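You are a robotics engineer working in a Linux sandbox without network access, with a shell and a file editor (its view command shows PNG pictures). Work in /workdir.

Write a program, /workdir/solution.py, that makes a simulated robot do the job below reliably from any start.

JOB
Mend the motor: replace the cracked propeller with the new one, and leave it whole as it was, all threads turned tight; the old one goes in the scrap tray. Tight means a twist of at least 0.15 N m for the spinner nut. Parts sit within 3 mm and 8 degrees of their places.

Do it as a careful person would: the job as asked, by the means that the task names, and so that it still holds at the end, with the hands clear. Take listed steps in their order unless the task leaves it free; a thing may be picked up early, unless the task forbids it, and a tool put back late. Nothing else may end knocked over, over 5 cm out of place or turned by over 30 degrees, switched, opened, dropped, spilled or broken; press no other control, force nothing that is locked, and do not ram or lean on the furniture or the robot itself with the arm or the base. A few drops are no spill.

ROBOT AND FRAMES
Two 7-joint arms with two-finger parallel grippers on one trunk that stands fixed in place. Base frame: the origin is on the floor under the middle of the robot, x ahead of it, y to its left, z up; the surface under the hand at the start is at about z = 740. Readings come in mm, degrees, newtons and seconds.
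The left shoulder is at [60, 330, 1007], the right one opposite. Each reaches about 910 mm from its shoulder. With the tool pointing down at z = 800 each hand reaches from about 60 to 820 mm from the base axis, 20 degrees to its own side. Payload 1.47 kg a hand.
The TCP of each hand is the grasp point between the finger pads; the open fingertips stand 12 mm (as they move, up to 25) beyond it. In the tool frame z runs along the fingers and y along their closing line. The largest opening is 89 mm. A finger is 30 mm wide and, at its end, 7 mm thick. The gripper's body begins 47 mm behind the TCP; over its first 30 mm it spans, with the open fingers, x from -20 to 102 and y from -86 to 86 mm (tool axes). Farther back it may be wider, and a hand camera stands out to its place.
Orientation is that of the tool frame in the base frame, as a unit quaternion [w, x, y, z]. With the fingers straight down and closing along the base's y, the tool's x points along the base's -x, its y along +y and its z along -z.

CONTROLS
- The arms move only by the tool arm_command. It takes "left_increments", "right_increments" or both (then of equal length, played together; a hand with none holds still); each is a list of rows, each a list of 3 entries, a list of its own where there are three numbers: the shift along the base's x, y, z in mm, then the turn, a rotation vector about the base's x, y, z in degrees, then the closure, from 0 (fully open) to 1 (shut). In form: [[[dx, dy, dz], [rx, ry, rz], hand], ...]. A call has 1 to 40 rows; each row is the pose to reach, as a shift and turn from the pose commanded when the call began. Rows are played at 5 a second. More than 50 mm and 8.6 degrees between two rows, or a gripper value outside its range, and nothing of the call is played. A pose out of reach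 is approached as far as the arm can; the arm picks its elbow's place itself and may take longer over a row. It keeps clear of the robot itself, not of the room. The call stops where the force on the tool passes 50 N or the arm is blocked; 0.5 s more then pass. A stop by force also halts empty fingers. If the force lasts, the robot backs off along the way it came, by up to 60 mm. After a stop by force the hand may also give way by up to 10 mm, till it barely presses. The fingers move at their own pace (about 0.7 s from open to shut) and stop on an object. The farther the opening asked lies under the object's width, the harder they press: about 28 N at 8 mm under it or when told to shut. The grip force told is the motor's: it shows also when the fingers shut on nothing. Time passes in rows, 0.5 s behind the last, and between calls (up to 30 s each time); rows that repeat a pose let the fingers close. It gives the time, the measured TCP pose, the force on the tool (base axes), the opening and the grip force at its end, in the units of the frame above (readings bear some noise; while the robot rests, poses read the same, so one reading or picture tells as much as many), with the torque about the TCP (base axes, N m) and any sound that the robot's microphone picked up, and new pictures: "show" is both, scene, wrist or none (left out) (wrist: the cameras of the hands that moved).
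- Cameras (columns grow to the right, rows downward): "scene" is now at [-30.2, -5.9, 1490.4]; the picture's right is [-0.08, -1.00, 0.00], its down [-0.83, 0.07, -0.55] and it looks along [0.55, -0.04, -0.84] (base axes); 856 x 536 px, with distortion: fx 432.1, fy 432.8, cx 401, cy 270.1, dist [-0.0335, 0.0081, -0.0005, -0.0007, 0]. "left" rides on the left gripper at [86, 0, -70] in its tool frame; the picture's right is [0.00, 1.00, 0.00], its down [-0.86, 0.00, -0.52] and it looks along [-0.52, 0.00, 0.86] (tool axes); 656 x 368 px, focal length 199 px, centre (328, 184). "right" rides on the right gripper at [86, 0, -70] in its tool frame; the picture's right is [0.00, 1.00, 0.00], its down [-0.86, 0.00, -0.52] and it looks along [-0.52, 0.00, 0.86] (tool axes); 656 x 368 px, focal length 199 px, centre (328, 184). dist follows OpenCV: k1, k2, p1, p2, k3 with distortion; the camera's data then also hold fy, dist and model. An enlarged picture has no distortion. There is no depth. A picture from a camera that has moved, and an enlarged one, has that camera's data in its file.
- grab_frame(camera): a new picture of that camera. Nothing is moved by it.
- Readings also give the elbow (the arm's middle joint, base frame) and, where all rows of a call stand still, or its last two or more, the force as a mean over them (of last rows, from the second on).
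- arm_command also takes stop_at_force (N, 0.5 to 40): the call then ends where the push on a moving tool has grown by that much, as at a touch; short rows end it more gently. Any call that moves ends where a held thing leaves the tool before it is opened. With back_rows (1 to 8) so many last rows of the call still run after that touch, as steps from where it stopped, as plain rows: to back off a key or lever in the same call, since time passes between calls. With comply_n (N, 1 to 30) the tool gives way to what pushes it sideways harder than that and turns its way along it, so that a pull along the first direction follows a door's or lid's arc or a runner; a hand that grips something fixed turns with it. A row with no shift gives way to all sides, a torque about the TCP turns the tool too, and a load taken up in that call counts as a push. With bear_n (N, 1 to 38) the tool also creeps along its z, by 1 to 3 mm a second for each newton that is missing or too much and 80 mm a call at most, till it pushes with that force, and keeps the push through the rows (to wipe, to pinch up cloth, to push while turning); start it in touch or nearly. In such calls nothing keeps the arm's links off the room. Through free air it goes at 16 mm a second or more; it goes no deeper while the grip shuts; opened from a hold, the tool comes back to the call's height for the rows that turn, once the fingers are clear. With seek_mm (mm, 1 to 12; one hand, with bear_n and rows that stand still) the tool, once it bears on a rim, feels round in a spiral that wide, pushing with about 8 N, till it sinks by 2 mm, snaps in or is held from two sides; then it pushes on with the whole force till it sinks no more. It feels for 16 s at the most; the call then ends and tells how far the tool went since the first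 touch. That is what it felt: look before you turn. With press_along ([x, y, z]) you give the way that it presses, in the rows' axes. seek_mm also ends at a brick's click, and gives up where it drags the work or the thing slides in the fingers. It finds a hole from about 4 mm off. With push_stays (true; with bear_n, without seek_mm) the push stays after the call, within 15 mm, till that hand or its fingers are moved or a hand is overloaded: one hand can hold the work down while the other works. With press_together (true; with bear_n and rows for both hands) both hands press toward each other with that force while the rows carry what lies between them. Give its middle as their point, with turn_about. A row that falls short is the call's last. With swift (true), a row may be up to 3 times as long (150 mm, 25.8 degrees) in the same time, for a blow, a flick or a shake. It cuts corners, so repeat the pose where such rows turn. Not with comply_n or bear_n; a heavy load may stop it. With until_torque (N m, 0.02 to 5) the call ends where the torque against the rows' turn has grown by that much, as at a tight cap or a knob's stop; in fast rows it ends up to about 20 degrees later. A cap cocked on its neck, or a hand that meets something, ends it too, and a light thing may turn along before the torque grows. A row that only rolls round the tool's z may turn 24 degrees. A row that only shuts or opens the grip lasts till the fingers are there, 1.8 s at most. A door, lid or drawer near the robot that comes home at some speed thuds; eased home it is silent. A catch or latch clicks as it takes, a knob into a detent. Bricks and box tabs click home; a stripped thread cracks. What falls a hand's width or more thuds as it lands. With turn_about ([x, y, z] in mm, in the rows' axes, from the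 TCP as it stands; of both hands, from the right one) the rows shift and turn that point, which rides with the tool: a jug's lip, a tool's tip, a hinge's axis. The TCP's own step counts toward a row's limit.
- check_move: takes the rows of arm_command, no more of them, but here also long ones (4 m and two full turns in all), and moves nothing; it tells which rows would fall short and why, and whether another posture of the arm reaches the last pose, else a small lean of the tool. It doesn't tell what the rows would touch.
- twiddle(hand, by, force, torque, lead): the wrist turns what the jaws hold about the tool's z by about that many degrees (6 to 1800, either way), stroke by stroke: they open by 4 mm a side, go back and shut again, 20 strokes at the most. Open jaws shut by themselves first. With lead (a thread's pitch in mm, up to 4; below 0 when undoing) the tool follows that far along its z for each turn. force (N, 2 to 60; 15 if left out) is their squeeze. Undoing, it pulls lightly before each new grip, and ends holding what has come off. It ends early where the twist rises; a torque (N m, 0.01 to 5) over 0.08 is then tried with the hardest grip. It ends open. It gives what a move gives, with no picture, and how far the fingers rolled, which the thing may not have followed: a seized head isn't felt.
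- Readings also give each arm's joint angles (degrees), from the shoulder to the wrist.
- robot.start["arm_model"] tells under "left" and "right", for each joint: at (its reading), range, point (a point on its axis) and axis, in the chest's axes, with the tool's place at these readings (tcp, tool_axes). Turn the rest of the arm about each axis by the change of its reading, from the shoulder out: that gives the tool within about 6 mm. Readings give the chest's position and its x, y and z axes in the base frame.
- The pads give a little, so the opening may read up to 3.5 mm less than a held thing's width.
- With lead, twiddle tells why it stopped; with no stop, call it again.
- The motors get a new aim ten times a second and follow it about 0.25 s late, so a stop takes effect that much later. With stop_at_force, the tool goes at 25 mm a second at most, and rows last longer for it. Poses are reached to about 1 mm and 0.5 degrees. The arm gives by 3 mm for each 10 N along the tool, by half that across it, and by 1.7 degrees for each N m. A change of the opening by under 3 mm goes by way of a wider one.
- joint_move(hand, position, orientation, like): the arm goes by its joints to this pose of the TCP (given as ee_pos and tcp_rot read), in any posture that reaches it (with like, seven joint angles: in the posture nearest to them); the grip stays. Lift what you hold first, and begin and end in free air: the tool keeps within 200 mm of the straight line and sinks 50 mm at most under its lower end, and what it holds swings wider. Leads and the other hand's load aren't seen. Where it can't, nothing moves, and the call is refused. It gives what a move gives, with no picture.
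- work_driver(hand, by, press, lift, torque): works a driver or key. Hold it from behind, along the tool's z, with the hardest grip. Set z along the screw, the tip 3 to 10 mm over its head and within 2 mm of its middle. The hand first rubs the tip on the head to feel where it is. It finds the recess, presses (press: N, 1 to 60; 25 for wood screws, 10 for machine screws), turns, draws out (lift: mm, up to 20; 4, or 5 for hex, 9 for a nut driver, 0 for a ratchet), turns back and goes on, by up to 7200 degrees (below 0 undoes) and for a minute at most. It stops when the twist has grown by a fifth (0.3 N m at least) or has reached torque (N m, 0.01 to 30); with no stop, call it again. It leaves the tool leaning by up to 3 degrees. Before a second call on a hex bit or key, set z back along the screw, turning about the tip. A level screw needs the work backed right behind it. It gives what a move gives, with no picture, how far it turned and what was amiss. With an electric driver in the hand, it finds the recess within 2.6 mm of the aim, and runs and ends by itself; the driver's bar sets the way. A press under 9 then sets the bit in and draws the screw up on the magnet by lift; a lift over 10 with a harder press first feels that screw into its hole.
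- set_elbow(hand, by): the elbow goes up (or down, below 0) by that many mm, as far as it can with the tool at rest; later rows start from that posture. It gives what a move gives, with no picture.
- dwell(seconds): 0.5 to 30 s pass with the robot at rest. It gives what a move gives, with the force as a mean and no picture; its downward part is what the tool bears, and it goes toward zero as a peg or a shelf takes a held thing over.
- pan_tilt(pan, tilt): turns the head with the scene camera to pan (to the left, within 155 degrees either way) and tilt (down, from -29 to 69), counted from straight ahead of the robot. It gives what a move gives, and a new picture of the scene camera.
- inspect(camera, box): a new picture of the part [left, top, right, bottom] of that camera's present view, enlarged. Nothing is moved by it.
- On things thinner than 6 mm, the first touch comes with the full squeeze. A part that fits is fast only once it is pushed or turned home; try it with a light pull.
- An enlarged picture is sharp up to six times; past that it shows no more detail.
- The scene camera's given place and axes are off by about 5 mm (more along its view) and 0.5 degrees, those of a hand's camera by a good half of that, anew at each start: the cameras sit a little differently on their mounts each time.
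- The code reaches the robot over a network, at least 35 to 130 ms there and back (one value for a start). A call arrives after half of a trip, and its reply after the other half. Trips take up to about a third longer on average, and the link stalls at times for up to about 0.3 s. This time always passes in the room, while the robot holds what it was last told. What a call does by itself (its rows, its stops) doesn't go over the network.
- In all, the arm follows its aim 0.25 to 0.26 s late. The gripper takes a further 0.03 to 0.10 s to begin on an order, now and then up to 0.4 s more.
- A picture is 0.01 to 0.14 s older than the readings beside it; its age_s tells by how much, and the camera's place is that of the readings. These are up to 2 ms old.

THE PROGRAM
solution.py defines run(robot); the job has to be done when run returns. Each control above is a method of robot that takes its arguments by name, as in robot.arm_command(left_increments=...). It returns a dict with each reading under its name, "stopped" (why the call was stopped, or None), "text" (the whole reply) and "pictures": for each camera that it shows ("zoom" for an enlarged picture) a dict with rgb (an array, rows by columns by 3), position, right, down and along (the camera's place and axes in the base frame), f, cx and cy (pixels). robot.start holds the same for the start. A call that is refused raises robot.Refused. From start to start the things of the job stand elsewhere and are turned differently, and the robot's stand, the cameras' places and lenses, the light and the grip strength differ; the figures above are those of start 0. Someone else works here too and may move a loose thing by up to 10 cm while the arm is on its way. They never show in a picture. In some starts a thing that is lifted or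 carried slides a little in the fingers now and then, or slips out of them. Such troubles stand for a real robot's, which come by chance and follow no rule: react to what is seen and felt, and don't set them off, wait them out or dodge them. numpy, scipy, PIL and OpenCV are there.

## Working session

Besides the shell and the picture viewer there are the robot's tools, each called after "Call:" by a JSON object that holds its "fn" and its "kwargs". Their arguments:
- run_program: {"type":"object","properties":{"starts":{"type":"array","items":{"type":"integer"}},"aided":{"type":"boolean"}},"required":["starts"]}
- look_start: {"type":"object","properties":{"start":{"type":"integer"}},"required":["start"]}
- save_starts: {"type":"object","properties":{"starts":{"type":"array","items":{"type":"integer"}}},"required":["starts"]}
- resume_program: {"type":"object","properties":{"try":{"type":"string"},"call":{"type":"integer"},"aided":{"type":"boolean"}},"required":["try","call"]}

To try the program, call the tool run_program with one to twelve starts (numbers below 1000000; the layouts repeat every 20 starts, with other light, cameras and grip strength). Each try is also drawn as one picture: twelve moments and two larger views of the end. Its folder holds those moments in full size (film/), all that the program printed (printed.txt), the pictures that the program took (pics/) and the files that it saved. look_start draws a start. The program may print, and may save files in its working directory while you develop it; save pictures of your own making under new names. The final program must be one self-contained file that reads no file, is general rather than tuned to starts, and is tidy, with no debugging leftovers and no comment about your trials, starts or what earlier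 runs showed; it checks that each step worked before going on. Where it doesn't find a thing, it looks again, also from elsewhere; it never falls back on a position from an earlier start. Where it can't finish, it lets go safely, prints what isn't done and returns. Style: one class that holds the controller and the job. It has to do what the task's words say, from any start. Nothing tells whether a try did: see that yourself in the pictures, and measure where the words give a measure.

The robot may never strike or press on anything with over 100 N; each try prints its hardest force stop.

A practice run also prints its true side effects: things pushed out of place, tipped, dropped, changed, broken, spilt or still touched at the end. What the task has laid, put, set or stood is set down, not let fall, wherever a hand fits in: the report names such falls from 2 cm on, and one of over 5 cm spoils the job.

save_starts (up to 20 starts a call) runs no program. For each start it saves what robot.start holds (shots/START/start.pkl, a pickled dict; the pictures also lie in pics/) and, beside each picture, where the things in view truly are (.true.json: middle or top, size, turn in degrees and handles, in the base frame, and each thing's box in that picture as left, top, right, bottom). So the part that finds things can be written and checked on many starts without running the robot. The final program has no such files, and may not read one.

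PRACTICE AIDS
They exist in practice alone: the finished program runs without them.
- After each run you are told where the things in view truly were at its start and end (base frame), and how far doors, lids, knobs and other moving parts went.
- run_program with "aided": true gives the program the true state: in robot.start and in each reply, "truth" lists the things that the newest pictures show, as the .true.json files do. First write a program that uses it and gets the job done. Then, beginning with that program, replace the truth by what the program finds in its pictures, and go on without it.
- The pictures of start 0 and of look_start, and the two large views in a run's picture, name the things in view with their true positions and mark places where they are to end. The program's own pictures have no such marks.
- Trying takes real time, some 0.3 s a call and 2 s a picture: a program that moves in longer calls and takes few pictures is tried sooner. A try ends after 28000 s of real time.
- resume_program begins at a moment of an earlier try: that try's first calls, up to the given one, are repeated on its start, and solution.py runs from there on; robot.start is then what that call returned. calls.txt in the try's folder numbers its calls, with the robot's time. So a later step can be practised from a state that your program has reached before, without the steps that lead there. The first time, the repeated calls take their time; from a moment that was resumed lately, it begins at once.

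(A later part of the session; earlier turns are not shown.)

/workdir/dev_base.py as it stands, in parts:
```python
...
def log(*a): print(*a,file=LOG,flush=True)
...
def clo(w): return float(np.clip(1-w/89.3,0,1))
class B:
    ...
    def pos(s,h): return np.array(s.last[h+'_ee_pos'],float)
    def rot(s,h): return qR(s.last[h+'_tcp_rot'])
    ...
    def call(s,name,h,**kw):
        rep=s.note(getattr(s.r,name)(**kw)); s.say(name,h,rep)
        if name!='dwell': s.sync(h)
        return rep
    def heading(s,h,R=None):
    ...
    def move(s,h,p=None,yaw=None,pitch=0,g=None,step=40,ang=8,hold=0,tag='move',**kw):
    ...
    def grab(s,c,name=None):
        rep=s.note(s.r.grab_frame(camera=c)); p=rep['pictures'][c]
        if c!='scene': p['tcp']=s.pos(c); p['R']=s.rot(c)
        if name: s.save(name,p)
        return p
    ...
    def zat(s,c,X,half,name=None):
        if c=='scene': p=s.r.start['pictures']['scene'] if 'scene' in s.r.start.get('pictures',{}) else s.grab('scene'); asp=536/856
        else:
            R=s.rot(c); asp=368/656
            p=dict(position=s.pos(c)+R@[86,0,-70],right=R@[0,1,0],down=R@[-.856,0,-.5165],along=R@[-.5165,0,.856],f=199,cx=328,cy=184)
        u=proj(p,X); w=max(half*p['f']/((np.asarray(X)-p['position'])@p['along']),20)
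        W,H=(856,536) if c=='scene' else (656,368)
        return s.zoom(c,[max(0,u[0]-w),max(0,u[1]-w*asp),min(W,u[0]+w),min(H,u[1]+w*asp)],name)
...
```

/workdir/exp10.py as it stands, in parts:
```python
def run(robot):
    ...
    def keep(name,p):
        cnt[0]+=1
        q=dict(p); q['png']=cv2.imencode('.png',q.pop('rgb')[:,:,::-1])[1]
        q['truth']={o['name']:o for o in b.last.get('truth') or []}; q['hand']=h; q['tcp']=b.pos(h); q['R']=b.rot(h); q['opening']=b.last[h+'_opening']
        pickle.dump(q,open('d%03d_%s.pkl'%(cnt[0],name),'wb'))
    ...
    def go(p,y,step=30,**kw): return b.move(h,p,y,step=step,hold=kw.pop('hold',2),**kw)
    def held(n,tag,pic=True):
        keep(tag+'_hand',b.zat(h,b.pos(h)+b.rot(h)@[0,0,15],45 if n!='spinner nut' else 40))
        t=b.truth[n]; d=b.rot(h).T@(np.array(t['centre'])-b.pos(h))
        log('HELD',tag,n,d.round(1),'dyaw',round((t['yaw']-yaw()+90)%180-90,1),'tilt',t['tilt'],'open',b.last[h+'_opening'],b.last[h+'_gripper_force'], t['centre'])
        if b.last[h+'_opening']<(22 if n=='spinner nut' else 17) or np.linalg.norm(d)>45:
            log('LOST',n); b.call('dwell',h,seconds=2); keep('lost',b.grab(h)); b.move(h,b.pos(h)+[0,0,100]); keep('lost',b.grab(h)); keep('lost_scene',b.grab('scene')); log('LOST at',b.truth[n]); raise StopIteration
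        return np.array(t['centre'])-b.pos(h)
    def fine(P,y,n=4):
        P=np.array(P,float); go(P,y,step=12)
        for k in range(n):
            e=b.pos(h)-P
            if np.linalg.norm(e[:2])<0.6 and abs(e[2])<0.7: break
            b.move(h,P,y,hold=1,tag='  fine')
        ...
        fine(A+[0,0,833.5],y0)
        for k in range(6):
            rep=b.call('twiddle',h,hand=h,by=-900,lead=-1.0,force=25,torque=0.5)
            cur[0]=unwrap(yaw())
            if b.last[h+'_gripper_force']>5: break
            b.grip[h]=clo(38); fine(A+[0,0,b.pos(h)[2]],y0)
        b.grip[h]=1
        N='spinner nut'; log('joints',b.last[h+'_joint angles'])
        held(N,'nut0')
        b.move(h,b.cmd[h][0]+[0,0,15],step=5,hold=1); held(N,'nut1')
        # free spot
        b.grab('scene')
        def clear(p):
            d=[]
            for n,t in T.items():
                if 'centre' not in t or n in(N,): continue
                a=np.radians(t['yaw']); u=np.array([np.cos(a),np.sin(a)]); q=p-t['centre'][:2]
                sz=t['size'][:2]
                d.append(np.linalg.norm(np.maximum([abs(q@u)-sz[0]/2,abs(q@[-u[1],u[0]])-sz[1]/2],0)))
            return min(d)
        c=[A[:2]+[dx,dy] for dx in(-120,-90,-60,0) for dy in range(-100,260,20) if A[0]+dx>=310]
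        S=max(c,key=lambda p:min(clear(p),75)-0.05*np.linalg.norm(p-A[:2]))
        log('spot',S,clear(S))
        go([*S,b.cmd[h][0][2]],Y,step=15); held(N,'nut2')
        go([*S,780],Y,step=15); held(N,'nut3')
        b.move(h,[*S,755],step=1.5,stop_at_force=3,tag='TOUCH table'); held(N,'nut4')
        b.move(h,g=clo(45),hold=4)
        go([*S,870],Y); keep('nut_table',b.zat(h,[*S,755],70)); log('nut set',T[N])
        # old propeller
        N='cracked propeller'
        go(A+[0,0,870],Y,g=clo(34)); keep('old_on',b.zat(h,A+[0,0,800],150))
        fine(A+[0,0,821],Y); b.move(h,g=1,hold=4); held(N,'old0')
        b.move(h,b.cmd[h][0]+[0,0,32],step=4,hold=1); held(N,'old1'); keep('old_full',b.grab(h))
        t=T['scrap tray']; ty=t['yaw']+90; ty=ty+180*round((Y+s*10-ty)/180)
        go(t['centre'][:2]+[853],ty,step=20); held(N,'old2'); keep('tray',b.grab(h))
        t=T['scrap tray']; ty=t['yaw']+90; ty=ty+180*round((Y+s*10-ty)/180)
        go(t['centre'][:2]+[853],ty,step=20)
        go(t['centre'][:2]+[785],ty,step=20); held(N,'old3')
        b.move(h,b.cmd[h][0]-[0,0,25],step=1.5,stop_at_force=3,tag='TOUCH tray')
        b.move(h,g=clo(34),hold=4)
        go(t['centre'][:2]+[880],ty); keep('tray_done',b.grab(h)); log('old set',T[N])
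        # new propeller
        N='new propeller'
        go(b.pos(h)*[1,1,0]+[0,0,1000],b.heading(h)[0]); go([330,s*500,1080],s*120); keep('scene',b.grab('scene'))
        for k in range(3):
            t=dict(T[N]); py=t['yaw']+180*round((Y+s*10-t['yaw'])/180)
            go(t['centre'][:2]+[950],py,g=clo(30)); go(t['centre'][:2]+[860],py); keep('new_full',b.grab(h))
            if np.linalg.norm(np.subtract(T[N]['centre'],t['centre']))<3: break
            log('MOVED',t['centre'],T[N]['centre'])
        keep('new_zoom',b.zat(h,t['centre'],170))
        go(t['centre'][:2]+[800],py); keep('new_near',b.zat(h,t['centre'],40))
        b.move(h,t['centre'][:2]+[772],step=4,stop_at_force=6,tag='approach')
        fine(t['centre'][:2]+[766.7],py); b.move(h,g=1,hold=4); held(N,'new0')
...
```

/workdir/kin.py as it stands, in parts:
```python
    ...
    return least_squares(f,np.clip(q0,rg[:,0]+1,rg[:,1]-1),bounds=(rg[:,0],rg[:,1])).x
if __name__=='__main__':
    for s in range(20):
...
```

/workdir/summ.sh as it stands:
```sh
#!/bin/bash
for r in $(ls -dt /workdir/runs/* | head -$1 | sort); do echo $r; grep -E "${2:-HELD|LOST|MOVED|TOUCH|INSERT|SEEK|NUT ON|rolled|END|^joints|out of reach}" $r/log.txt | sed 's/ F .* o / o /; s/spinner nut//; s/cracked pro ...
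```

```bash
cd /workdir; ./summ.sh 2
```

```text
/workdir/runs/012_start13
joints [-40.3, -20.6, -2.0, 113.9, -0.7, 86.9, -92.2] [17.2, 297.6, 1298.6]
joints [-39.8, -20.9, -2.3, 114.3, -0.9, 86.4, -91.6] [15.8, -295.9, 1299.6]
TOUCH top r 42.4 [415.6, -70.3, 861.6] [-90.1   0.    0. ] o 0.0 19.4 j7 -50.7 STOP
     ['fingers rolled: -900.0', 'strokes: 6']
     ['fingers rolled: -900.0', 'strokes: 6']
     ['fingers rolled: -430.0', 'strokes: 3', 'stopped: it has come off its thread and is still held']
joints [-39.4, 20.8, 77.3, 131.8, -28.6, 47.0, -172.2]
HELD nut0  [-0.1 -0.2 11.5] dyaw -69.7 tilt 2 open 24.8 27.7 [415.0, -70.0, 835.0]
HELD nut1  [-0.1  0.1 11.5] dyaw -69.7 tilt 2 open 24.8 27.6 [415.0, -69.0, 850.0]
HELD nut2  [ 0.8 -0.2 11.5] dyaw -69.3 tilt 2 open 24.8 27.5 [324.0, -70.0, 850.0]
HELD nut3  [ 0.6 -0.5 11.2] dyaw -68.9 tilt 2 open 24.8 28.0 [326.0, -70.0, 767.0]
TOUCH table r 227.6 [325.3, -69.9, 767.3] [-90.1   0.2  -0. ] o 24.8 28.1 j7 -59.8 STOP
HELD nut4  [ 0.9 -0.3 11.3] dyaw -68.9 tilt 2 open 24.8 28.1 [325.0, -69.0, 756.0]
HELD old0  [-0.1  0.3 21.6] dyaw 0.0 tilt 0 open 20.1 28.2 [415.0, -70.0, 800.0]
HELD old1  [ 0.3  0.2 21.9] dyaw 0.0 tilt 0 open 20.1 27.9 [415.0, -70.0, 831.0]
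HELD old2  [-0.2 -0.2 20.3] dyaw 3.9 tilt 0 open 20.1 27.7 [385.0, -245.0, 832.0]
HELD old3  [ 0.7  0.1 20. ] dyaw 3.3 tilt 0 open 20.1 27.9 [384.0, -245.0, 764.0]
TOUCH tray r 249.4 [385.6, -245.0, 770.4] [1.797e+02 1.000e-01 1.000e-01] o 20.1 28.0 j7 15.4 STOP
HELD new0  [ 0.1 -0.2 21.3] dyaw -0.3 tilt 0 open 20.1 28.3 [440.0, -163.0, 746.0]
HELD new1  [ 1.  -0.2 21.4] dyaw 0.1 tilt 0 open 20.1 28.1 [440.0, -163.0, 834.0]
HELD new2  [ 1.   0.2 19.9] dyaw -5.9 tilt 0 open 20.1 27.7 [416.0, -69.0, 835.0]
HELD new3  [ 0.4  0.1 20. ] dyaw -5.9 tilt 0 open 20.1 28.2 [415.0, -71.0, 823.0]
INSERT r 284.0 [415.2, -70.1, 820.5] [-90.1  -0.2   0. ] o 20.1 27.8 j7 -68.7 STOP
HELD new4  [ 0.2 -0.2 20.5] dyaw -5.9 tilt 0 open 20.1 27.8 [415.0, -70.0, 800.0]
HELD nut5  [-0.1 -0.2 12.5] dyaw 61.2 tilt 0 open 25.4 27.3 [325.0, -70.0, 755.0]
HELD nut6  [ 0.2 -0.1 12.1] dyaw 61.2 tilt 0 open 25.4 27.8 [324.0, -71.0, 847.0]
HELD nut7  [-0.3  0.1 12.7] dyaw 61.2 tilt 0 open 25.4 27.6 [417.0, -69.0, 845.0]
HELD nut8  [-0.4  0.5 11.8] dyaw 60.6 tilt 0 open 25.4 27.3 [415.0, -70.0, 838.0]
NUT ON r 308.0 [414.7, -69.6, 840.2] [-39.6   0.    0. ] o 25.4 28.0 j7 -91.4 STOP
HELD nut9  [-0.5 -0.1 12.2] dyaw 61.6 tilt 0 open 25.4 28.0 [415.0, -70.0, 828.0]
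     ['fingers rolled: 1080.0', 'strokes: 7']
     ['fingers rolled: 1040.0', 'strokes: 8', 'stopped: the twist at the wrist rose to the torque asked for']
TOUCH top r 455.6 [414.4, -70.2, 861.5] [-90.1  -0.2   0. ] o 0.0 23.1 j7 -52.6 STOP
END [('', [415.0, -70.0, 822.0], -152.0, 0), ('', [415.0, -70.0, 800.0], -96.0, 0), ('', [386.0, -245.0, 750.0], -177.0, 0)]
joints [-4.0, -33.3, -20.4, 126.1, -11.0, 85.8, -80.5]
/workdir/runs/012_start7
joints [-40.7, -20.7, -1.9, 114.0, -0.4, 86.7, -92.4] [16.1, 293.2, 1300.3]
joints [-40.6, -21.0, -1.7, 114.4, -0.7, 86.4, -92.1] [13.2, -296.0, 1302.4]
TOUCH top r 41.0 [415.4, -20.0, 861.5] [-90.2   0.    0. ] o 0.0 21.4 j7 -38.2 STOP
     ['fingers rolled: -900.0', 'strokes: 6']
     ['fingers rolled: -900.0', 'strokes: 6']
     ['fingers rolled: -440.0', 'strokes: 3', 'stopped: it has come off its thread and is still held']
joints [-26.7, 30.1, 72.2, 124.2, -37.4, 52.3, -172.3]
HELD nut0  [-0.3 -0.2 12.1] dyaw -70.3 tilt 0 open 25.4 27.0 [415.0, -20.0, 832.0]
HELD nut1  [-0.3 -0.5 11.2] dyaw -70.3 tilt 0 open 25.4 26.4 [415.0, -20.0, 848.0]
HELD nut2  [ 0.1  0.1 11.5] dyaw -70.3 tilt 0 open 25.4 26.8 [325.0, -20.0, 848.0]
HELD nut3  [ 0.2  0.1 12.1] dyaw -70.3 tilt 0 open 25.4 27.1 [325.0, -20.0, 768.0]
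TOUCH table r 225.1 [325.2, -19.5, 767.1] [-89.7   0.    0. ] o 25.4 26.5 j7 -65.9 STOP
HELD nut4  [-0.5 -0.2 11.1] dyaw -70.3 tilt 0 open 25.4 26.5 [325.0, -20.0, 756.0]
HELD old0  [-0.3  0.  20.7] dyaw -0.3 tilt 0 open 20.0 26.7 [415.0, -20.0, 800.0]
HELD old1  [ 0.  -0.5 51.9] dyaw -1.3 tilt 0 open 0.0 21.6 [415.0, -20.0, 800.0]
LOST 
LOST at {'name': '', 'centre': [415.0, -20.0, 800.0], 'size': [176.0, 21.0, 12.0], 'yaw': -91.0, 'tilt': 0, 'foot_top_z': [794.0, 806.0]}
joints [-32.6, 6.1, 75.5, 117.7, -6.6, 61.0, -44.3]
```

```bash
cd /workdir; python3 - <<'EOF'
s=open('exp10.py').read()
a=s.index("        held(N,'nut0')")
s=s[:a]+'''        def clear(p):
            d=[]
            for n,t in T.items():
                if 'centre' not in t or n=='spinner nut': continue
                a=np.radians(t['yaw']); u=np.array([np.cos(a),np.sin(a)]); q=p-t['centre'][:2]
                sz=t['size'][:2]
                d.append(np.linalg.norm(np.maximum([abs(q@u)-sz[0]/2,abs(q@[-u[1],u[0]])-sz[1]/2],0)))
            return min(d)
        def near(y): return y+180*round((Y+s*10-y)/180)
        def over(N,z,yf,g,tag):
            for k in range(3):
                t=dict(T[N]); y=yf(t)
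                go(b.pos(h)*[1,1,0]+[0,0,max(b.pos(h)[2],885)],b.heading(h)[0],hold=0)
                go(t['centre'][:2]+[885],y,g=g); keep(tag,b.grab(h))
                if np.linalg.norm(np.subtract(T[N]['centre'],t['centre']))<3: break
                log('MOVED',N,t['centre'],T[N]['centre'])
            if min(t['tilt'],abs(180-t['tilt']))>12: log('LOST tilted',t); raise KeyError
            return t,y
        def park_nut(k):
            N='spinner nut'
            if k:
                t,y=over(N,885,lambda t:Y,clo(45),'nut_full')
                if t['centre'][2]<770: return
                fine(t['centre'][:2]+[t['centre'][2]+12],y); b.move(h,g=1,hold=4)
            held(N,'nut0')
            b.move(h,b.cmd[h][0]*[1,1,0]+[0,0,860],step=5,hold=1); held(N,'nut1')
            b.grab('scene')
            c=[A[:2]+[dx,dy] for dx in(-120,-90,-60,0) for dy in range(-100,260,20) if A[0]+dx>=310]
            S=max(c,key=lambda p:min(clear(p),75)-0.05*np.linalg.norm(p-A[:2]))
            go([*S,860],Y,step=15); held(N,'nut2')
            go([*S,780],Y,step=15); held(N,'nut3')
            b.move(h,[*S,755],step=1.5,stop_at_force=3,tag='TOUCH table')
            b.move(h,g=clo(45),hold=4)
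            go([*S,870],Y); keep('nut_table',b.zat(h,[*S,755],70))
        def scrap(k):
            N='cracked propeller'
            t,y=over(N,885,lambda t:near(t['yaw']),clo(34),'old_look'); keep('old_on',b.zat(h,t['centre'],150))
            fine(t['centre'][:2]+[t['centre'][2]+21],y); b.move(h,g=1,hold=4); held(N,'old0')
            b.move(h,b.cmd[h][0]*[1,1,0]+[0,0,853],step=6,hold=1); held(N,'old1'); keep('old_full',b.grab(h))
            t=T['scrap tray']; ty=near(t['yaw']+90)
            go(t['centre'][:2]+[853],ty,step=20); held(N,'old2'); keep('tray',b.grab(h))
            t2=T['scrap tray']
            if np.linalg.norm(np.subtract(t2['centre'],t['centre']))>3: log('MOVED tray',t['centre'],t2['centre'])
            t=t2; ty=near(t['yaw']+90)
            go(t['centre'][:2]+[853],ty,step=20)
            go(t['centre'][:2]+[785],ty,step=20); held(N,'old3')
            b.move(h,b.cmd[h][0]-[0,0,25],step=1.5,stop_at_force=3,tag='TOUCH tray')
            b.move(h,g=clo(34),hold=4)
            go(t['centre'][:2]+[880],ty); keep('tray_done',b.grab(h))
        def fit(k):
            N='new propeller'
            go(b.pos(h)*[1,1,0]+[0,0,1000],b.heading(h)[0]); go([330,s*500,1080],s*120); keep('scene',b.grab('scene'))
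            go(T[N]['centre'][:2]+[980],near(T[N]['yaw']))
            t,py=over(N,885,lambda t:near(t['yaw']),clo(30),'new_full')
            keep('new_zoom',b.zat(h,t['centre'],170))
            go(t['centre'][:2]+[t['centre'][2]+60],py); keep('new_near',b.zat(h,t['centre'],40))
            b.move(h,t['centre'][:2]+[t['centre'][2]+26],step=4,stop_at_force=6,tag='approach')
            fine(t['centre'][:2]+[t['centre'][2]+20.7],py); b.move(h,g=1,hold=4); held(N,'new0')
            go(t['centre'][:2]+[855],py,step=15); held(N,'new1')
            go(A+[0,0,855],Y,step=20); d=held(N,'new2')
            fine(A+[-d[0],-d[1],845],Y); d=held(N,'new3'); keep('new_held_full',b.grab(h)); keep('new_held_mid',b.zat(h,b.pos(h)+b.rot(h)@[30,0,20],150)); keep('new_held_scene',b.zat('scene',A+[0,0,810],130))
            fine(A+[-d[0],-d[1],841],Y)
            b.move(h,b.cmd[h][0]-[0,0,26],step=1.5,stop_at_force=4,tag='INSERT'); held(N,'new4')
            if b.pos(h)[2]>826:
                b.move(h,hold=3,bear_n=8,seek_mm=4,tag='SEEK'); held(N,'new5')
            b.move(h,g=clo(34),hold=4)
            go(A+[0,0,880],Y); keep('new_on',b.zat(h,A+[0,0,800],150))
        def screw(k):
            N='spinner nut'
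            y1=-40 if s<0 else 200
            t,_=over(N,885,lambda t:y1,clo(45),'nut_full')
            go(t['centre'][:2]+[t['centre'][2]+65],y1); keep('nut_near',b.zat(h,t['centre'],60))
            fine(t['centre'][:2]+[t['centre'][2]+12],y1); b.move(h,g=1,hold=4); held(N,'nut5')
            go(t['centre'][:2]+[858],y1,step=15); held(N,'nut6')
            go(A+[0,0,858],y1,step=15); d=held(N,'nut7')
            fine(A+[-d[0],-d[1],850],y1); d=held(N,'nut8'); keep('nut_held_scene',b.zat('scene',A+[0,0,820],60))
            b.move(h,b.cmd[h][0]-[0,0,18],step=1,stop_at_force=4,tag='NUT ON'); held(N,'nut9')
            if T[N]['centre'][2]>829.5:
                b.move(h,hold=3,bear_n=8,seek_mm=4,tag='SEEK'); held(N,'nut10')
            for k in range(5):
                rep=b.call('twiddle',h,hand=h,by=1080,lead=1.0,force=20,torque=0.22)
                b.grip[h]=clo(38)
                if rep['stopped']: break
                fine(A+[0,0,b.pos(h)[2]],y1)
        for f in(park_nut,scrap,fit,screw):
            for k in range(3):
                try: f(k); break
                except StopIteration: pass
        go(A+[0,0,890],b.heading(h)[0]); go(A+[0,0,890],Y,g=1); fine(A+[0,0,872],Y)
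        b.move(h,b.cmd[h][0]-[0,0,20],step=1,stop_at_force=3,tag='TOUCH top')
        go(A+[0,0,900],Y,g=0); keep('end',b.zat(h,A+[0,0,800],150))
        go(A+[0,0,1000],Y); go([330,s*500,1080],s*120); keep('end_scene',b.zat('scene',A+[0,0,800],130))
        log('END',[(T[n]['centre'],T[n]['yaw'],T[n]['tilt']) for n in('spinner nut','new propeller','cracked propeller')])
    except KeyError: pass
'''
open('exp10.py','w').write(s)
EOF
cat dev_base.py exp10.py > solution.py; python3 -m py_compile solution.py
cat > slides.py <<'EOF'
import sys,re,glob,os,numpy as np
for r in sorted(sorted(glob.glob('/workdir/runs/*'),key=os.path.getmtime)[-int(sys.argv[1]):]):
    print(r[14:]); prev=None; lines=open(r+'/log.txt').read().split('\n')
    for i,l in enumerate(lines):
        m=re.match(r'HELD (\w+) (.*) \[(.*)\] dyaw (\S+) tilt (\S+) open (\S+)',l)
        if m:
            v=np.array(m[3].split(),float); cur=(m[2],v,float(m[4]),float(m[5]))
            if prev and prev[0]==m[2] and m[1] not in('nut0','nut5','old0','new0') and (np.linalg.norm(v-prev[1])>1.7 or abs(cur[2]-prev[2])>2 or abs(cur[3]-prev[3])>1): print('  slide',m[1],(v-prev[1]).round(1),'yaw',round(cur[2]-prev[2]),'tilt',prev[3],cur[3])
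            prev=cur
        elif l.startswith('LOST at'): print('  ',re.sub(r"'size.*?\], |, 'foot.*",'',l))
        elif re.match('MOVED|END|SEEK|LOST tilt',l) or 'out of reach' in l: print('  ',l[:150])
        elif 'rolled' in l and 'stopped' in l: print('  ',l.strip()[17:90])
EOF
```

```text
(no output)
```

Call:
{"fn": "run_program", "kwargs": {"starts": [0,1,2,3,5,6,7,8,9], "aided": true}}

```text
start 0: the program ran to its end; ended at 483 s after 140 calls; force stops 0; side effects: none; picture: runs/013_start0/film.png
truly, at the start (base frame, mm): new propeller middle [425.0, 166.0, 746.0], turned 122.0 degrees; spinner nut middle [465.0, -20.0, 822.0], turned -90.0 degrees; cracked propeller middle [465.0, -20.0, 800.0], turned -90.0 degrees; scrap top [435.0, -195.0, 744.0], turned -90.0 degrees; servo wheel middle [435.0, 350.0, 745.0], turned -90.0 degrees; gear cover middle [520.0, 335.0, 751.0], turned -90.0 degrees; scrap tray middle [435.0, -195.0, 752.0], turned -90.0 degrees; plywood rib middle [480.0, -359.0, 763.0], turned -90.0 degrees; plywood rib middle [480.0, -385.0, 763.0], turned -90.0 degrees; end rib middle [480.0, -411.0, 763.0], turned -90.0 degrees; plywood rib middle [480.0, -437.0, 763.0], turned -90.0 degrees
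truly, at the end (base frame, mm): new propeller middle [466.0, -20.0, 800.0], turned 90.0 degrees; spinner nut middle [465.0, -20.0, 822.0], turned -159.0 degrees; cracked propeller middle [436.0, -194.0, 750.0], turned 180.0 degrees; scrap top [435.0, -195.0, 744.0], turned -90.0 degrees; plywood rib middle [480.0, -489.0, 763.0], turned -90.0 degrees; end rib middle [480.0, -515.0, 763.0], turned -90.0 degrees; plywood rib middle [480.0, -463.0, 763.0], turned -90.0 degrees; plywood rib middle [480.0, -541.0, 763.0], turned -90.0 degrees; plywood rib middle [480.0, -437.0, 763.0], turned -90.0 degrees; end rib middle [480.0, -411.0, 763.0], turned -90.0 degrees; plywood rib middle [480.0, -385.0, 763.0], turned -90.0 degrees; plywood rib middle [480.0, -359.0, 763.0], turned -90.0 degrees; servo wheel middle [435.0, 350.0, 745.0], turned -90.0 degrees

start 1: the program ran to its end; ended at 476 s after 143 calls; force stops 0; side effects: none; picture: runs/013_start1/film.png
truly, at the start (base frame, mm): new propeller middle [476.0, 55.0, 746.0], turned 24.0 degrees; spinner nut middle [465.0, -70.0, 822.0], turned -90.0 degrees; cracked propeller middle [465.0, -70.0, 800.0], turned -90.0 degrees; scrap top [435.0, -245.0, 744.0], turned -90.0 degrees; plywood rib middle [480.0, -409.0, 763.0], turned -90.0 degrees; plywood rib middle [480.0, -435.0, 763.0], turned -90.0 degrees; end rib middle [480.0, -461.0, 763.0], turned -90.0 degrees; plywood rib middle [480.0, -487.0, 763.0], turned -90.0 degrees; gear cover middle [520.0, 285.0, 751.0], turned -90.0 degrees; servo wheel middle [435.0, 300.0, 745.0], turned -90.0 degrees; scrap tray middle [435.0, -245.0, 752.0], turned -90.0 degrees; plywood rib middle [480.0, -513.0, 763.0], turned -90.0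 degrees; plywood rib middle [480.0, -539.0, 763.0], turned -90.0 degrees; end rib middle [480.0, -565.0, 763.0], turned -90.0 degrees; plywood rib middle [480.0, -591.0, 763.0], turned -90.0 degrees; leaflet middle [730.0, -180.0, 873.0], turned -76.0 degrees
truly, at the end (base frame, mm): new propeller middle [465.0, -69.0, 800.0], turned 90.0 degrees; spinner nut middle [465.0, -70.0, 822.0], turned -154.0 degrees; cracked propeller middle [438.0, -243.0, 750.0], turned -175.0 degrees; scrap top [435.0, -245.0, 744.0], turned -90.0 degrees; plywood rib middle [480.0, -487.0, 763.0], turned -90.0 degrees; plywood rib middle [480.0, -513.0, 763.0], turned -90.0 degrees; end rib middle [480.0, -461.0, 763.0], turned -90.0 degrees; plywood rib middle [480.0, -539.0, 763.0], turned -90.0 degrees; plywood rib middle [480.0, -435.0, 763.0], turned -90.0 degrees; end rib middle [480.0, -565.0, 763.0], turned -90.0 degrees; plywood rib middle [480.0, -409.0, 763.0], turned -90.0 degrees; plywood rib middle [480.0, -591.0, 763.0], turned -90.0 degrees; scrap tray middle [435.0, -245.0, 752.0], turned -90.0 degrees

start 2: the program ran to its end; ended at 484 s after 138 calls; force stops 0; side effects: none; picture: runs/013_start2/film.png
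truly, at the start (base frame, mm): new propeller middle [495.0, 245.0, 746.0], turned 21.0 degrees; spinner nut middle [465.0, 80.0, 822.0], turned -90.0 degrees; cracked propeller middle [465.0, 80.0, 800.0], turned -90.0 degrees; scrap top [435.0, -95.0, 744.0], turned -90.0 degrees; scrap tray middle [435.0, -95.0, 752.0], turned -90.0 degrees; plywood rib middle [480.0, -259.0, 763.0], turned -90.0 degrees; plywood rib middle [480.0, -285.0, 763.0], turned -90.0 degrees; end rib middle [480.0, -311.0, 763.0], turned -90.0 degrees; plywood rib middle [480.0, -337.0, 763.0], turned -90.0 degrees; plywood rib middle [480.0, -363.0, 763.0], turned -90.0 degrees; plywood rib middle [480.0, -389.0, 763.0], turned -90.0 degrees; leaflet middle [764.0, 20.0, 873.0], turned -104.0 degrees; servo wheel middle [435.0, 450.0, 745.0], turned -90.0 degrees; end rib middle [480.0, -415.0, 763.0], turned -90.0 degrees; gear cover middle [520.0, 435.0, 751.0], turned -90.0 degrees; plywood rib middle [480.0, -441.0, 763.0], turned -90.0 degrees
truly, at the end (base frame, mm): new propeller middle [465.0, 80.0, 800.0], turned 80.0 degrees; spinner nut middle [465.0, 80.0, 822.0], turned 148.0 degrees; cracked propeller middle [435.0, -97.0, 750.0], turned -7.0 degrees; scrap top [435.0, -95.0, 744.0], turned -90.0 degrees; servo wheel middle [435.0, 450.0, 745.0], turned -90.0 degrees; gear cover middle [520.0, 435.0, 751.0], turned -90.0 degrees; plywood rib middle [480.0, -441.0, 763.0], turned -90.0 degrees; end rib middle [480.0, -415.0, 763.0], turned -90.0 degrees; plywood rib middle [480.0, -389.0, 763.0], turned -90.0 degrees; plywood rib middle [480.0, -363.0, 763.0], turned -90.0 degrees; plywood rib middle [480.0, -337.0, 763.0], turned -90.0 degrees

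start 3: the program ran to its end; ended at 519 s after 153 calls; force stops 0; side effects: none; picture: runs/013_start3/film.png
truly, at the start (base frame, mm): new propeller middle [636.0, 132.0, 746.0], turned -94.0 degrees; spinner nut middle [515.0, -20.0, 822.0], turned -90.0 degrees; cracked propeller middle [515.0, -20.0, 800.0], turned -90.0 degrees; scrap top [485.0, -195.0, 744.0], turned -90.0 degrees; scrap tray middle [485.0, -195.0, 752.0], turned -90.0 degrees; plywood rib middle [530.0, -359.0, 763.0], turned -90.0 degrees; plywood rib middle [530.0, -385.0, 763.0], turned -90.0 degrees; end rib middle [530.0, -411.0, 763.0], turned -90.0 degrees; plywood rib middle [530.0, -437.0, 763.0], turned -90.0 degrees; servo wheel middle [485.0, 350.0, 745.0], turned -90.0 degrees; gear cover middle [570.0, 335.0, 751.0], turned -90.0 degrees; plywood rib middle [530.0, -463.0, 763.0], turned -90.0 degrees; plywood rib middle [530.0, -489.0, 763.0], turned -90.0 degrees; end rib middle [530.0, -515.0, 763.0], turned -90.0 degrees; plywood rib middle [530.0, -541.0, 763.0], turned -90.0 degrees
truly, at the end (base frame, mm): new propeller middle [515.0, -20.0, 800.0], turned -91.0 degrees; spinner nut middle [515.0, -20.0, 822.0], turned -16.0 degrees; cracked propeller middle [485.0, -194.0, 750.0], turned 0.0 degrees; scrap top [485.0, -195.0, 744.0], turned -90.0 degrees; plywood rib middle [530.0, -541.0, 763.0], turned -90.0 degrees; servo wheel middle [485.0, 350.0, 745.0], turned -90.0 degrees; end rib middle [530.0, -515.0, 763.0], turned -90.0 degrees; plywood rib middle [530.0, -489.0, 763.0], turned -90.0 degrees; plywood rib middle [530.0, -463.0, 763.0], turned -90.0 degrees; plywood rib middle [530.0, -437.0, 763.0], turned -90.0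 degrees; end rib middle [530.0, -411.0, 763.0], turned -90.0 degrees; gear cover middle [570.0, 335.0, 751.0], turned -90.0 degrees; plywood rib middle [530.0, -385.0, 763.0], turned -90.0 degrees

start 5: the program ran to its end; ended at 475 s after 132 calls; force stops 0; side effects: none; picture: runs/013_start5/film.png
truly, at the start (base frame, mm): new propeller middle [368.0, 100.0, 746.0], turned 1.0 degrees; spinner nut middle [465.0, -20.0, 822.0], turned -90.0 degrees; cracked propeller middle [465.0, -20.0, 800.0], turned -90.0 degrees; scrap top [435.0, -195.0, 744.0], turned -90.0 degrees; scrap tray middle [435.0, -195.0, 752.0], turned -90.0 degrees; plywood rib middle [480.0, -359.0, 763.0], turned -90.0 degrees; plywood rib middle [480.0, -385.0, 763.0], turned -90.0 degrees; end rib middle [480.0, -411.0, 763.0], turned -90.0 degrees; plywood rib middle [480.0, -437.0, 763.0], turned -90.0 degrees; plywood rib middle [480.0, -463.0, 763.0], turned -90.0 degrees; plywood rib middle [480.0, -489.0, 763.0], turned -90.0 degrees; servo wheel middle [435.0, 350.0, 745.0], turned -90.0 degrees; gear cover middle [520.0, 335.0, 751.0], turned -90.0 degrees; end rib middle [480.0, -515.0, 763.0], turned -90.0 degrees; leaflet middle [744.0, -52.0, 873.0], turned -106.0 degrees
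truly, at the end (base frame, mm): new propeller middle [466.0, -20.0, 800.0], turned 91.0 degrees; spinner nut middle [465.0, -20.0, 822.0], turned -152.0 degrees; cracked propeller middle [436.0, -196.0, 750.0], turned -178.0 degrees; scrap top [435.0, -195.0, 744.0], turned -90.0 degrees; plywood rib middle [480.0, -489.0, 763.0], turned -90.0 degrees; end rib middle [480.0, -515.0, 763.0], turned -90.0 degrees; plywood rib middle [480.0, -463.0, 763.0], turned -90.0 degrees; plywood rib middle [480.0, -541.0, 763.0], turned -90.0 degrees; plywood rib middle [480.0, -437.0, 763.0], turned -90.0 degrees; end rib middle [480.0, -411.0, 763.0], turned -90.0 degrees; plywood rib middle [480.0, -385.0, 763.0], turned -90.0 degrees; plywood rib middle [480.0, -359.0, 763.0], turned -90.0 degrees; servo wheel middle [435.0, 350.0, 745.0], turned -90.0 degrees

start 6: the program ran to its end; ended at 496 s after 145 calls; force stops 0; side effects: none; picture: runs/013_start6/film.png
truly, at the start (base frame, mm): new propeller middle [565.0, 208.0, 746.0], turned 146.0 degrees; spinner nut middle [515.0, 30.0, 822.0], turned -90.0 degrees; cracked propeller middle [515.0, 30.0, 800.0], turned -90.0 degrees; scrap top [485.0, -145.0, 744.0], turned -90.0 degrees; scrap tray middle [485.0, -145.0, 752.0], turned -90.0 degrees; plywood rib middle [530.0, -309.0, 763.0], turned -90.0 degrees; plywood rib middle [530.0, -335.0, 763.0], turned -90.0 degrees; servo wheel middle [485.0, 400.0, 745.0], turned -90.0 degrees; end rib middle [530.0, -361.0, 763.0], turned -90.0 degrees; plywood rib middle [530.0, -387.0, 763.0], turned -90.0 degrees; gear cover middle [570.0, 385.0, 751.0], turned -90.0 degrees; plywood rib middle [530.0, -413.0, 763.0], turned -90.0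 degrees; plywood rib middle [530.0, -439.0, 763.0], turned -90.0 degrees; end rib middle [530.0, -465.0, 763.0], turned -90.0 degrees; plywood rib middle [530.0, -491.0, 763.0], turned -90.0 degrees
truly, at the end (base frame, mm): new propeller middle [515.0, 30.0, 800.0], turned 90.0 degrees; spinner nut middle [515.0, 30.0, 822.0], turned 168.0 degrees; cracked propeller middle [486.0, -144.0, 750.0], turned 0.0 degrees; scrap top [485.0, -145.0, 744.0], turned -90.0 degrees; servo wheel middle [485.0, 400.0, 745.0], turned -90.0 degrees; plywood rib middle [530.0, -491.0, 763.0], turned -90.0 degrees; end rib middle [530.0, -465.0, 763.0], turned -90.0 degrees; plywood rib middle [530.0, -439.0, 763.0], turned -90.0 degrees; gear cover middle [570.0, 385.0, 751.0], turned -90.0 degrees; plywood rib middle [530.0, -413.0, 763.0], turned -90.0 degrees; plywood rib middle [530.0, -387.0, 763.0], turned -90.0 degrees

start 7: the program ran to its end; ended at 464 s after 134 calls; force stops 0; side effects: none; picture: runs/013_start7/film.png
truly, at the start (base frame, mm): new propeller middle [483.0, -37.0, 746.0], turned -86.0 degrees; spinner nut middle [415.0, -20.0, 822.0], turned -90.0 degrees; cracked propeller middle [415.0, -20.0, 800.0], turned -90.0 degrees; scrap top [385.0, -195.0, 744.0], turned -90.0 degrees; scrap tray middle [385.0, -195.0, 752.0], turned -90.0 degrees; leaflet middle [623.0, -70.0, 873.0], turned -91.0 degrees; plywood rib middle [430.0, -359.0, 763.0], turned -90.0 degrees; plywood rib middle [430.0, -385.0, 763.0], turned -90.0 degrees; gear cover middle [470.0, 335.0, 751.0], turned -90.0 degrees; end rib middle [430.0, -411.0, 763.0], turned -90.0 degrees; servo wheel middle [385.0, 350.0, 745.0], turned -90.0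 degrees; plywood rib middle [430.0, -437.0, 763.0], turned -90.0 degrees
truly, at the end (base frame, mm): new propeller middle [415.0, -19.0, 800.0], turned -90.0 degrees; spinner nut middle [415.0, -20.0, 822.0], turned -152.0 degrees; cracked propeller middle [386.0, -196.0, 750.0], turned 177.0 degrees; scrap top [386.0, -195.0, 744.0], turned -90.0 degrees; plywood rib middle [430.0, -489.0, 763.0], turned -90.0 degrees; end rib middle [430.0, -515.0, 763.0], turned -90.0 degrees; plywood rib middle [430.0, -463.0, 763.0], turned -90.0 degrees; plywood rib middle [430.0, -541.0, 763.0], turned -90.0 degrees; plywood rib middle [430.0, -437.0, 763.0], turned -90.0 degrees; end rib middle [430.0, -411.0, 763.0], turned -90.0 degrees; plywood rib middle [430.0, -385.0, 763.0], turned -90.0 degrees; plywood rib middle [430.0, -359.0, 763.0], turned -90.0 degrees; servo wheel middle [385.0, 350.0, 745.0], turned -90.0 degrees; leaflet middle [664.0, 470.0, 873.0], turned -90.0 degrees

start 8: the program ran to its end; ended at 509 s after 163 calls; force stops 0; side effects: none; picture: runs/013_start8/film.png
truly, at the start (base frame, mm): new propeller middle [561.0, 35.0, 746.0], turned 53.0 degrees; spinner nut middle [465.0, 30.0, 822.0], turned -90.0 degrees; cracked propeller middle [465.0, 30.0, 800.0], turned -90.0 degrees; scrap top [435.0, -145.0, 744.0], turned -90.0 degrees; scrap tray middle [435.0, -145.0, 752.0], turned -90.0 degrees; plywood rib middle [480.0, -309.0, 763.0], turned -90.0 degrees; plywood rib middle [480.0, -335.0, 763.0], turned -90.0 degrees; end rib middle [480.0, -361.0, 763.0], turned -90.0 degrees; plywood rib middle [480.0, -387.0, 763.0], turned -90.0 degrees; leaflet middle [740.0, -14.0, 873.0], turned -91.0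 degrees; plywood rib middle [480.0, -413.0, 763.0], turned -90.0 degrees; gear cover middle [520.0, 385.0, 751.0], turned -90.0 degrees; servo wheel middle [435.0, 400.0, 745.0], turned -90.0 degrees; plywood rib middle [480.0, -439.0, 763.0], turned -90.0 degrees; end rib middle [480.0, -465.0, 763.0], turned -90.0 degrees; plywood rib middle [480.0, -491.0, 763.0], turned -90.0 degrees
truly, at the end (base frame, mm): new propeller middle [465.0, 29.0, 800.0], turned 91.0 degrees; spinner nut middle [465.0, 30.0, 822.0], turned 160.0 degrees; cracked propeller middle [437.0, -146.0, 750.0], turned 0.0 degrees; scrap top [435.0, -145.0, 744.0], turned -90.0 degrees; servo wheel middle [435.0, 400.0, 745.0], turned -90.0 degrees; plywood rib middle [480.0, -491.0, 763.0], turned -90.0 degrees; end rib middle [480.0, -465.0, 763.0], turned -90.0 degrees; gear cover middle [520.0, 385.0, 751.0], turned -90.0 degrees; plywood rib middle [480.0, -439.0, 763.0], turned -90.0 degrees; plywood rib middle [480.0, -413.0, 763.0], turned -90.0 degrees; plywood rib middle [480.0, -387.0, 763.0], turned -90.0 degrees; end rib middle [480.0, -361.0, 763.0], turned -90.0 degrees; plywood rib middle [480.0, -335.0, 763.0], turned -90.0 degrees

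start 9: the program ran to its end; ended at 509 s after 173 calls; force stops 0; side effects: none; picture: runs/013_start9/film.png
truly, at the start (base frame, mm): new propeller middle [418.0, -149.0, 746.0], turned 139.0 degrees; spinner nut middle [515.0, -120.0, 822.0], turned -90.0 degrees; cracked propeller middle [515.0, -120.0, 800.0], turned -90.0 degrees; scrap top [485.0, -295.0, 744.0], turned -90.0 degrees; plywood rib middle [530.0, -459.0, 763.0], turned -90.0 degrees; plywood rib middle [530.0, -485.0, 763.0], turned -90.0 degrees; end rib middle [530.0, -511.0, 763.0], turned -90.0 degrees; plywood rib middle [530.0, -537.0, 763.0], turned -90.0 degrees; plywood rib middle [530.0, -563.0, 763.0], turned -90.0 degrees; plywood rib middle [530.0, -589.0, 763.0], turned -90.0 degrees; servo wheel middle [485.0, 250.0, 745.0], turned -90.0 degrees; end rib middle [530.0, -615.0, 763.0], turned -90.0 degrees; gear cover middle [570.0, 235.0, 751.0], turned -90.0 degrees; plywood rib middle [530.0, -641.0, 763.0], turned -90.0 degrees; scrap tray middle [485.0, -295.0, 752.0], turned -90.0 degrees
truly, at the end (base frame, mm): new propeller middle [515.0, -120.0, 800.0], turned 89.0 degrees; spinner nut middle [515.0, -120.0, 822.0], turned -158.0 degrees; cracked propeller middle [485.0, -295.0, 750.0], turned 180.0 degrees; scrap top [485.0, -295.0, 744.0], turned -90.0 degrees; end rib middle [530.0, -511.0, 763.0], turned -90.0 degrees; plywood rib middle [530.0, -485.0, 763.0], turned -90.0 degrees; plywood rib middle [530.0, -537.0, 763.0], turned -90.0 degrees; plywood rib middle [530.0, -459.0, 763.0], turned -90.0 degrees; plywood rib middle [530.0, -563.0, 763.0], turned -90.0 degrees; plywood rib middle [530.0, -589.0, 763.0], turned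 -90.0 degrees; end rib middle [530.0, -615.0, 763.0], turned -90.0 degrees; plywood rib middle [530.0, -641.0, 763.0], turned -90.0 degrees; scrap tray middle [485.0, -295.0, 752.0], turned -90.0 degrees
```

```bash
cd /workdir; python3 slides.py 9
```

```text
013_start0
    -430.0', 'strokes: 3', 'stopped: it has come off its thread and is still
  slide nut2 [-0.5  0.1 -1.3] yaw 0 tilt 1.0 4.0
    2.0', 'strokes: 2', 'stopped: the twist at the wrist rose to the torque 
   END [([465.0, -20.0, 822.0], -159.0, 0), ([466.0, -20.0, 800.0], 90.0, 0), ([436.0, -194.0, 750.0], 180.0, 0)]
013_start1
    -430.0', 'strokes: 3', 'stopped: it has come off its thread and is still
  slide nut2 [ 0.1 -0.3 -2.3] yaw 1 tilt 0.0 1.0
  slide old2 [-0.1  0.2  0.5] yaw 5 tilt 0.0 0.0
    1040.0', 'strokes: 8', 'stopped: the twist at the wrist rose to the torq
   END [([465.0, -70.0, 822.0], -154.0, 0), ([465.0, -69.0, 800.0], 90.0, 0), ([438.0, -243.0, 750.0], -175.0, 0)]
013_start2
    -450.0', 'strokes: 3', 'stopped: it has come off its thread and is still
  slide old2 [ 0.9 -0.7 -0.9] yaw -7 tilt 0.0 0.0
   SEEK l 328.6 [463.8, 79.6, 839.5] [-159.1    0.7    0.2] F [-2.7, -0.4, 1.0] T [0.01, 0.03, 0.01] o 25.8 28.4 j7 34.0 STOP
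  slide nut10 [ 1.4  0.6 -0.1] yaw -10 tilt 1.0 0.0
    1053.0', 'strokes: 8', 'stopped: the twist at the wrist rose to the torq
   END [([465.0, 80.0, 822.0], 148.0, 0), ([465.0, 80.0, 800.0], 80.0, 0), ([435.0, -97.0, 750.0], -7.0, 0)]
013_start3
    -660.0', 'strokes: 4', 'stopped: it has come off its thread and is still
   SEEK l 324.3 [514.1, -20.4, 821.4] [89.7  0.6 -0.9] F [2.5, -0.2, 1.3] T [0.0, -0.02, 0.0] o 19.9 27.4 j7 -73.6 STOP
    11.0', 'strokes: 2', 'stopped: the twist at the wrist rose to the torque
   END [([515.0, -20.0, 822.0], -16.0, 0), ([515.0, -20.0, 800.0], -91.0, 0), ([485.0, -194.0, 750.0], 0.0, 0)]
013_start5
    -430.0', 'strokes: 3', 'stopped: it has come off its thread and is still
    1039.0', 'strokes: 8', 'stopped: the twist at the wrist rose to the torq
   END [([465.0, -20.0, 822.0], -152.0, 0), ([466.0, -20.0, 800.0], 91.0, 0), ([436.0, -196.0, 750.0], -178.0, 0)]
013_start6
    -460.0', 'strokes: 3', 'stopped: it has come off its thread and is still
  slide nut7 [-0.2  0.3  0.1] yaw 3 tilt 0.0 0.0
    1.0', 'strokes: 2', 'stopped: the twist at the wrist rose to the torque 
   END [([515.0, 30.0, 822.0], 168.0, 0), ([515.0, 30.0, 800.0], 90.0, 0), ([486.0, -144.0, 750.0], 0.0, 0)]
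013_start7
    -440.0', 'strokes: 3', 'stopped: it has come off its thread and is still
  slide old2 [ 0.1  0.3 -1.2] yaw -3 tilt 0.0 0.0
    1045.0', 'strokes: 8', 'stopped: the twist at the wrist rose to the torq
   END [([415.0, -20.0, 822.0], -152.0, 0), ([415.0, -19.0, 800.0], -90.0, 0), ([386.0, -196.0, 750.0], 177.0, 0)]
013_start8
    -450.0', 'strokes: 3', 'stopped: it has come off its thread and is still
   LOST at {'name': 'spinner nut', 'centre': [312.0, 88.0, 755.0], 'yaw': 157.0, 'tilt': 0
    12.0', 'strokes: 2', 'stopped: the twist at the wrist rose to the torque
   END [([465.0, 30.0, 822.0], 160.0, 0), ([465.0, 29.0, 800.0], 91.0, 0), ([437.0, -146.0, 750.0], 0.0, 0)]
013_start9
    -420.0', 'strokes: 3', 'stopped: it has come off its thread and is still
   LOST at {'name': 'new propeller', 'centre': [374.0, -106.0, 844.0], 'yaw': 137.0, 'tilt': 71
   MOVED new propeller [395.0, -397.0, 957.0] [397.0, -408.0, 754.0]
   SEEK r 320.3 [515.1, -120.0, 821.4] [-90.3  -0.5  -0.8] F [-0.6, 0.2, 0.6] T [-0.03, -0.03, 0.0] o 19.9 25.2 j7 -58.6 STOP
  slide new5 [ 0.   0.  -0.4] yaw 0 tilt 9.0 4.0
    2.0', 'strokes: 2', 'stopped: the twist at the wrist rose to the torque 
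   END [([515.0, -120.0, 822.0], -158.0, 0), ([515.0, -120.0, 800.0], 89.0, 0), ([485.0, -295.0, 750.0], 180.0, 0)]
```

```bash
cd /workdir; f() { sed 's/ T \[[^]]*\]//; s/spinner nut//; s/cracked propeller//; s/new propeller//; s/ j7.*//' | cut -c1-${1:-150}; }; echo S2; grep -A12 "HELD nut8" runs/013_start2/log.txt | f 330 | head -9; grep "HELD new4" runs/013_start2/log.txt; echo S3; grep -A8 "HELD new3" runs/013_start3/log.txt | grep -v fine | f 200; echo S8; grep -B5 -A3 "^LOST spi" runs/013_start8/log.txt | f;  echo S9; grep -B5 -A3 "^LOST new" runs/013_start9/log.txt | f
cat > ex.py <<'EOF'
import sys,pickle,cv2,glob,numpy as np
def load(f):
    q=pickle.load(open(f,'rb')); q['rgb']=cv2.imdecode(q['png'],1)[:,:,::-1].copy(); return q
def sheet(ims,cols,out,scale=1.0):
    ims=[cv2.resize(i,None,fx=scale,fy=scale,interpolation=cv2.INTER_AREA) for i in ims]
    H=max(i.shape[0] for i in ims); W=max(i.shape[1] for i in ims); M=np.zeros((-(-len(ims)//cols)*H,cols*W,3),np.uint8)
    for k,i in enumerate(ims): M[k//cols*H:k//cols*H+i.shape[0],k%cols*W:k%cols*W+i.shape[1]]=i
    cv2.imwrite(out,M[:,:,::-1])
if __name__=='__main__':
    ims=[]
    for f in sys.argv[4:]:
        i=load(f)['rgb']; i=cv2.resize(i,(656,int(656*i.shape[0]/i.shape[1])),interpolation=cv2.INTER_AREA); cv2.putText(i,f[5:-4],(4,16),0,0.6,(255,255,0),2); ims.append(i)
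    sheet(ims,int(sys.argv[2]),sys.argv[1],float(sys.argv[3]))
EOF
ls runs/013_start9 | grep -B2 -A3 lost_scene; ls runs/013_start8 | grep -B4 lost_scene
```

```text
S2
HELD nut8  [-0.  -0.3 12.4] dyaw -50.9 tilt 1 open 25.8 27.9 [465.0, 80.0, 837.0]
NUT ON l 318.8 [464.5, 78.6, 843.6] [-160.1   -0.     0.2] F [1.1, 0.4, 0.5] o 25.8 28.1
     ["stopped in row 8 (left hand): the force on the tool changed by as much as was asked; the commanded pose now lies on the row's line, as far along as the tool got"]
HELD nut9  [-0.3 -0.6 11.6] dyaw -50.9 tilt 1 open 25.8 28.1 [464.0, 79.0, 832.0]
SEEK l 328.6 [463.8, 79.6, 839.5] [-159.1    0.7    0.2] F [-2.7, -0.4, 1.0] o 25.8 28.4
     ['the left tool went since the first touch: [-1.2, 1.1, -4.2]', 'stopped in row 4 (left hand): it sank and bears again, or is held from two sides; the commanded pose is now the measured one']
HELD nut10  [ 1.1  0.  11.5] dyaw -60.9 tilt 0 open 25.8 28.4 [465.0, 80.0, 828.0]
twiddle l 390.8 [464.5, 80.1, 836.3] [20.4 -0.6 -1. ] F [-1.2, 0.1, -0.3] o 38.8 0.1
     ['fingers rolled: 1080.0', 'strokes: 7']
HELD new4 new propeller [-0.5 -0.4 20.9] dyaw -0.2 tilt 1 open 20.1 28.2 [465.0, 80.0, 804.0]
S3
HELD new3  [-0.6 -0.3 21.8] dyaw -0.1 tilt 0 open 19.9 28.0 [515.0, -20.0, 823.0]
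move l 312.5 [515.0, -20.7, 840.1] [90.1 -0.1 -0.1] F [-0.2, -0.6, 0.2] o 19.9 28.0
INSERT l 316.1 [514.9, -20.8, 835.2] [89.6 -0.2  0. ] F [0.4, 2.6, 0.0] o 19.9 28.3
     ["stopped in row 5 (left hand): the force on the tool changed by as much as was asked; the commanded pose now lies on the row's line, as far along as the tool got"]
HELD new4  [-0.7 -0.1 21.2] dyaw 0.4 tilt 0 open 19.9 28.3 [515.0, -20.0, 814.0]
SEEK l 324.3 [514.1, -20.4, 821.4] [89.7  0.6 -0.9] F [2.5, -0.2, 1.3] o 19.9 27.4
     ['the left tool went since the first touch: [-0.8, 0.5, 0.0]', 'stopped in row 4 (left hand): it sank and bears again, or is held from two sides; the commanded pose is now the measured one']
S8
  fine l 309.2 [374.2, 27.8, 767.9] [-160.     0.2    0. ] F [-0.5, -0.9, 0.3] o 44.7 0.0
  fine l 310.2 [374.0, 29.0, 766.9] [-160.1    0.2    0. ] F [-1.3, 0.9, 1.1] o 44.7 0.1
  fine l 311.1 [375.0, 29.0, 767.1] [-160.1    0.2    0. ] F [0.0, 1.0, 0.2] o 44.7 0.1
move l 313.1 [375.2, 30.2, 766.9] [-160.1    0.2    0. ] F [0.2, 0.2, 0.6] o 0.0 22.4
HELD nut5  [-39.8 -75.9  11.7] dyaw -42.9 tilt 0 open 0.0 22.4 [312.0, 88.0, 755.0]
LOST 
dwell l 315.8 [375.1, 30.2, 766.9] [-160.1    0.2    0. ] F [-0.3, 1.1, -0.4] o 0.0 22.6
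move l 317.1 [376.7, 33.2, 865.8] [-160.1    0.3    0.2] F [-0.3, 0.2, 0.7] o 0.0 22.7
LOST at {'name': '', 'centre': [312.0, 88.0, 755.0], 'size': [26.0, 26.0, 31.0], 'yaw': 157.0, 'tilt': 0, 'foot_top_z': [740.0, 771.0]}
S9
move r 271.4 [418.0, -148.6, 806.4] [-41.   -0.1   0. ] F [0.1, -0.2, -0.1] o 30.2 0.1
approach r 274.0 [418.0, -148.9, 772.7] [-40.9  -0.1   0. ] F [-0.1, -0.3, 0.1] o 30.2 0.1
move r 275.1 [418.3, -148.9, 767.2] [-41.   -0.1   0. ] F [0.0, -0.3, -0.6] o 30.2 0.0
move r 276.9 [419.8, -148.9, 771.7] [-40.9   0.    0. ] F [-2.8, -2.2, 9.3] o 7.5 25.4
HELD new0  [61.7 -3.3 21.7] dyaw -2.1 tilt 23 open 7.5 25.4 [371.0, -111.0, 750.0]
LOST 
dwell r 279.5 [420.2, -148.5, 772.0] [-41.    0.    0.1] F [-1.8, -1.3, 10.7] o 7.4 24.1
move r 280.7 [419.7, -148.0, 868.9] [-41.   -0.   -0.1] F [-0.8, -0.7, 0.4] o 2.3 21.1
LOST at {'name': '', 'centre': [374.0, -106.0, 844.0], 'size': [176.0, 21.0, 12.0], 'yaw': 137.0, 'tilt': 71, 'foot_top_z': [824.0, 864.0]}
d027_lost.pkl
d028_lost.pkl
d029_lost_scene.pkl
d030_scene.pkl
d031_new_full.pkl
d032_new_full.pkl
d036_nut_near.pkl
d037_nut5_hand.pkl
d038_lost.pkl
d039_lost.pkl
d040_lost_scene.pkl
```

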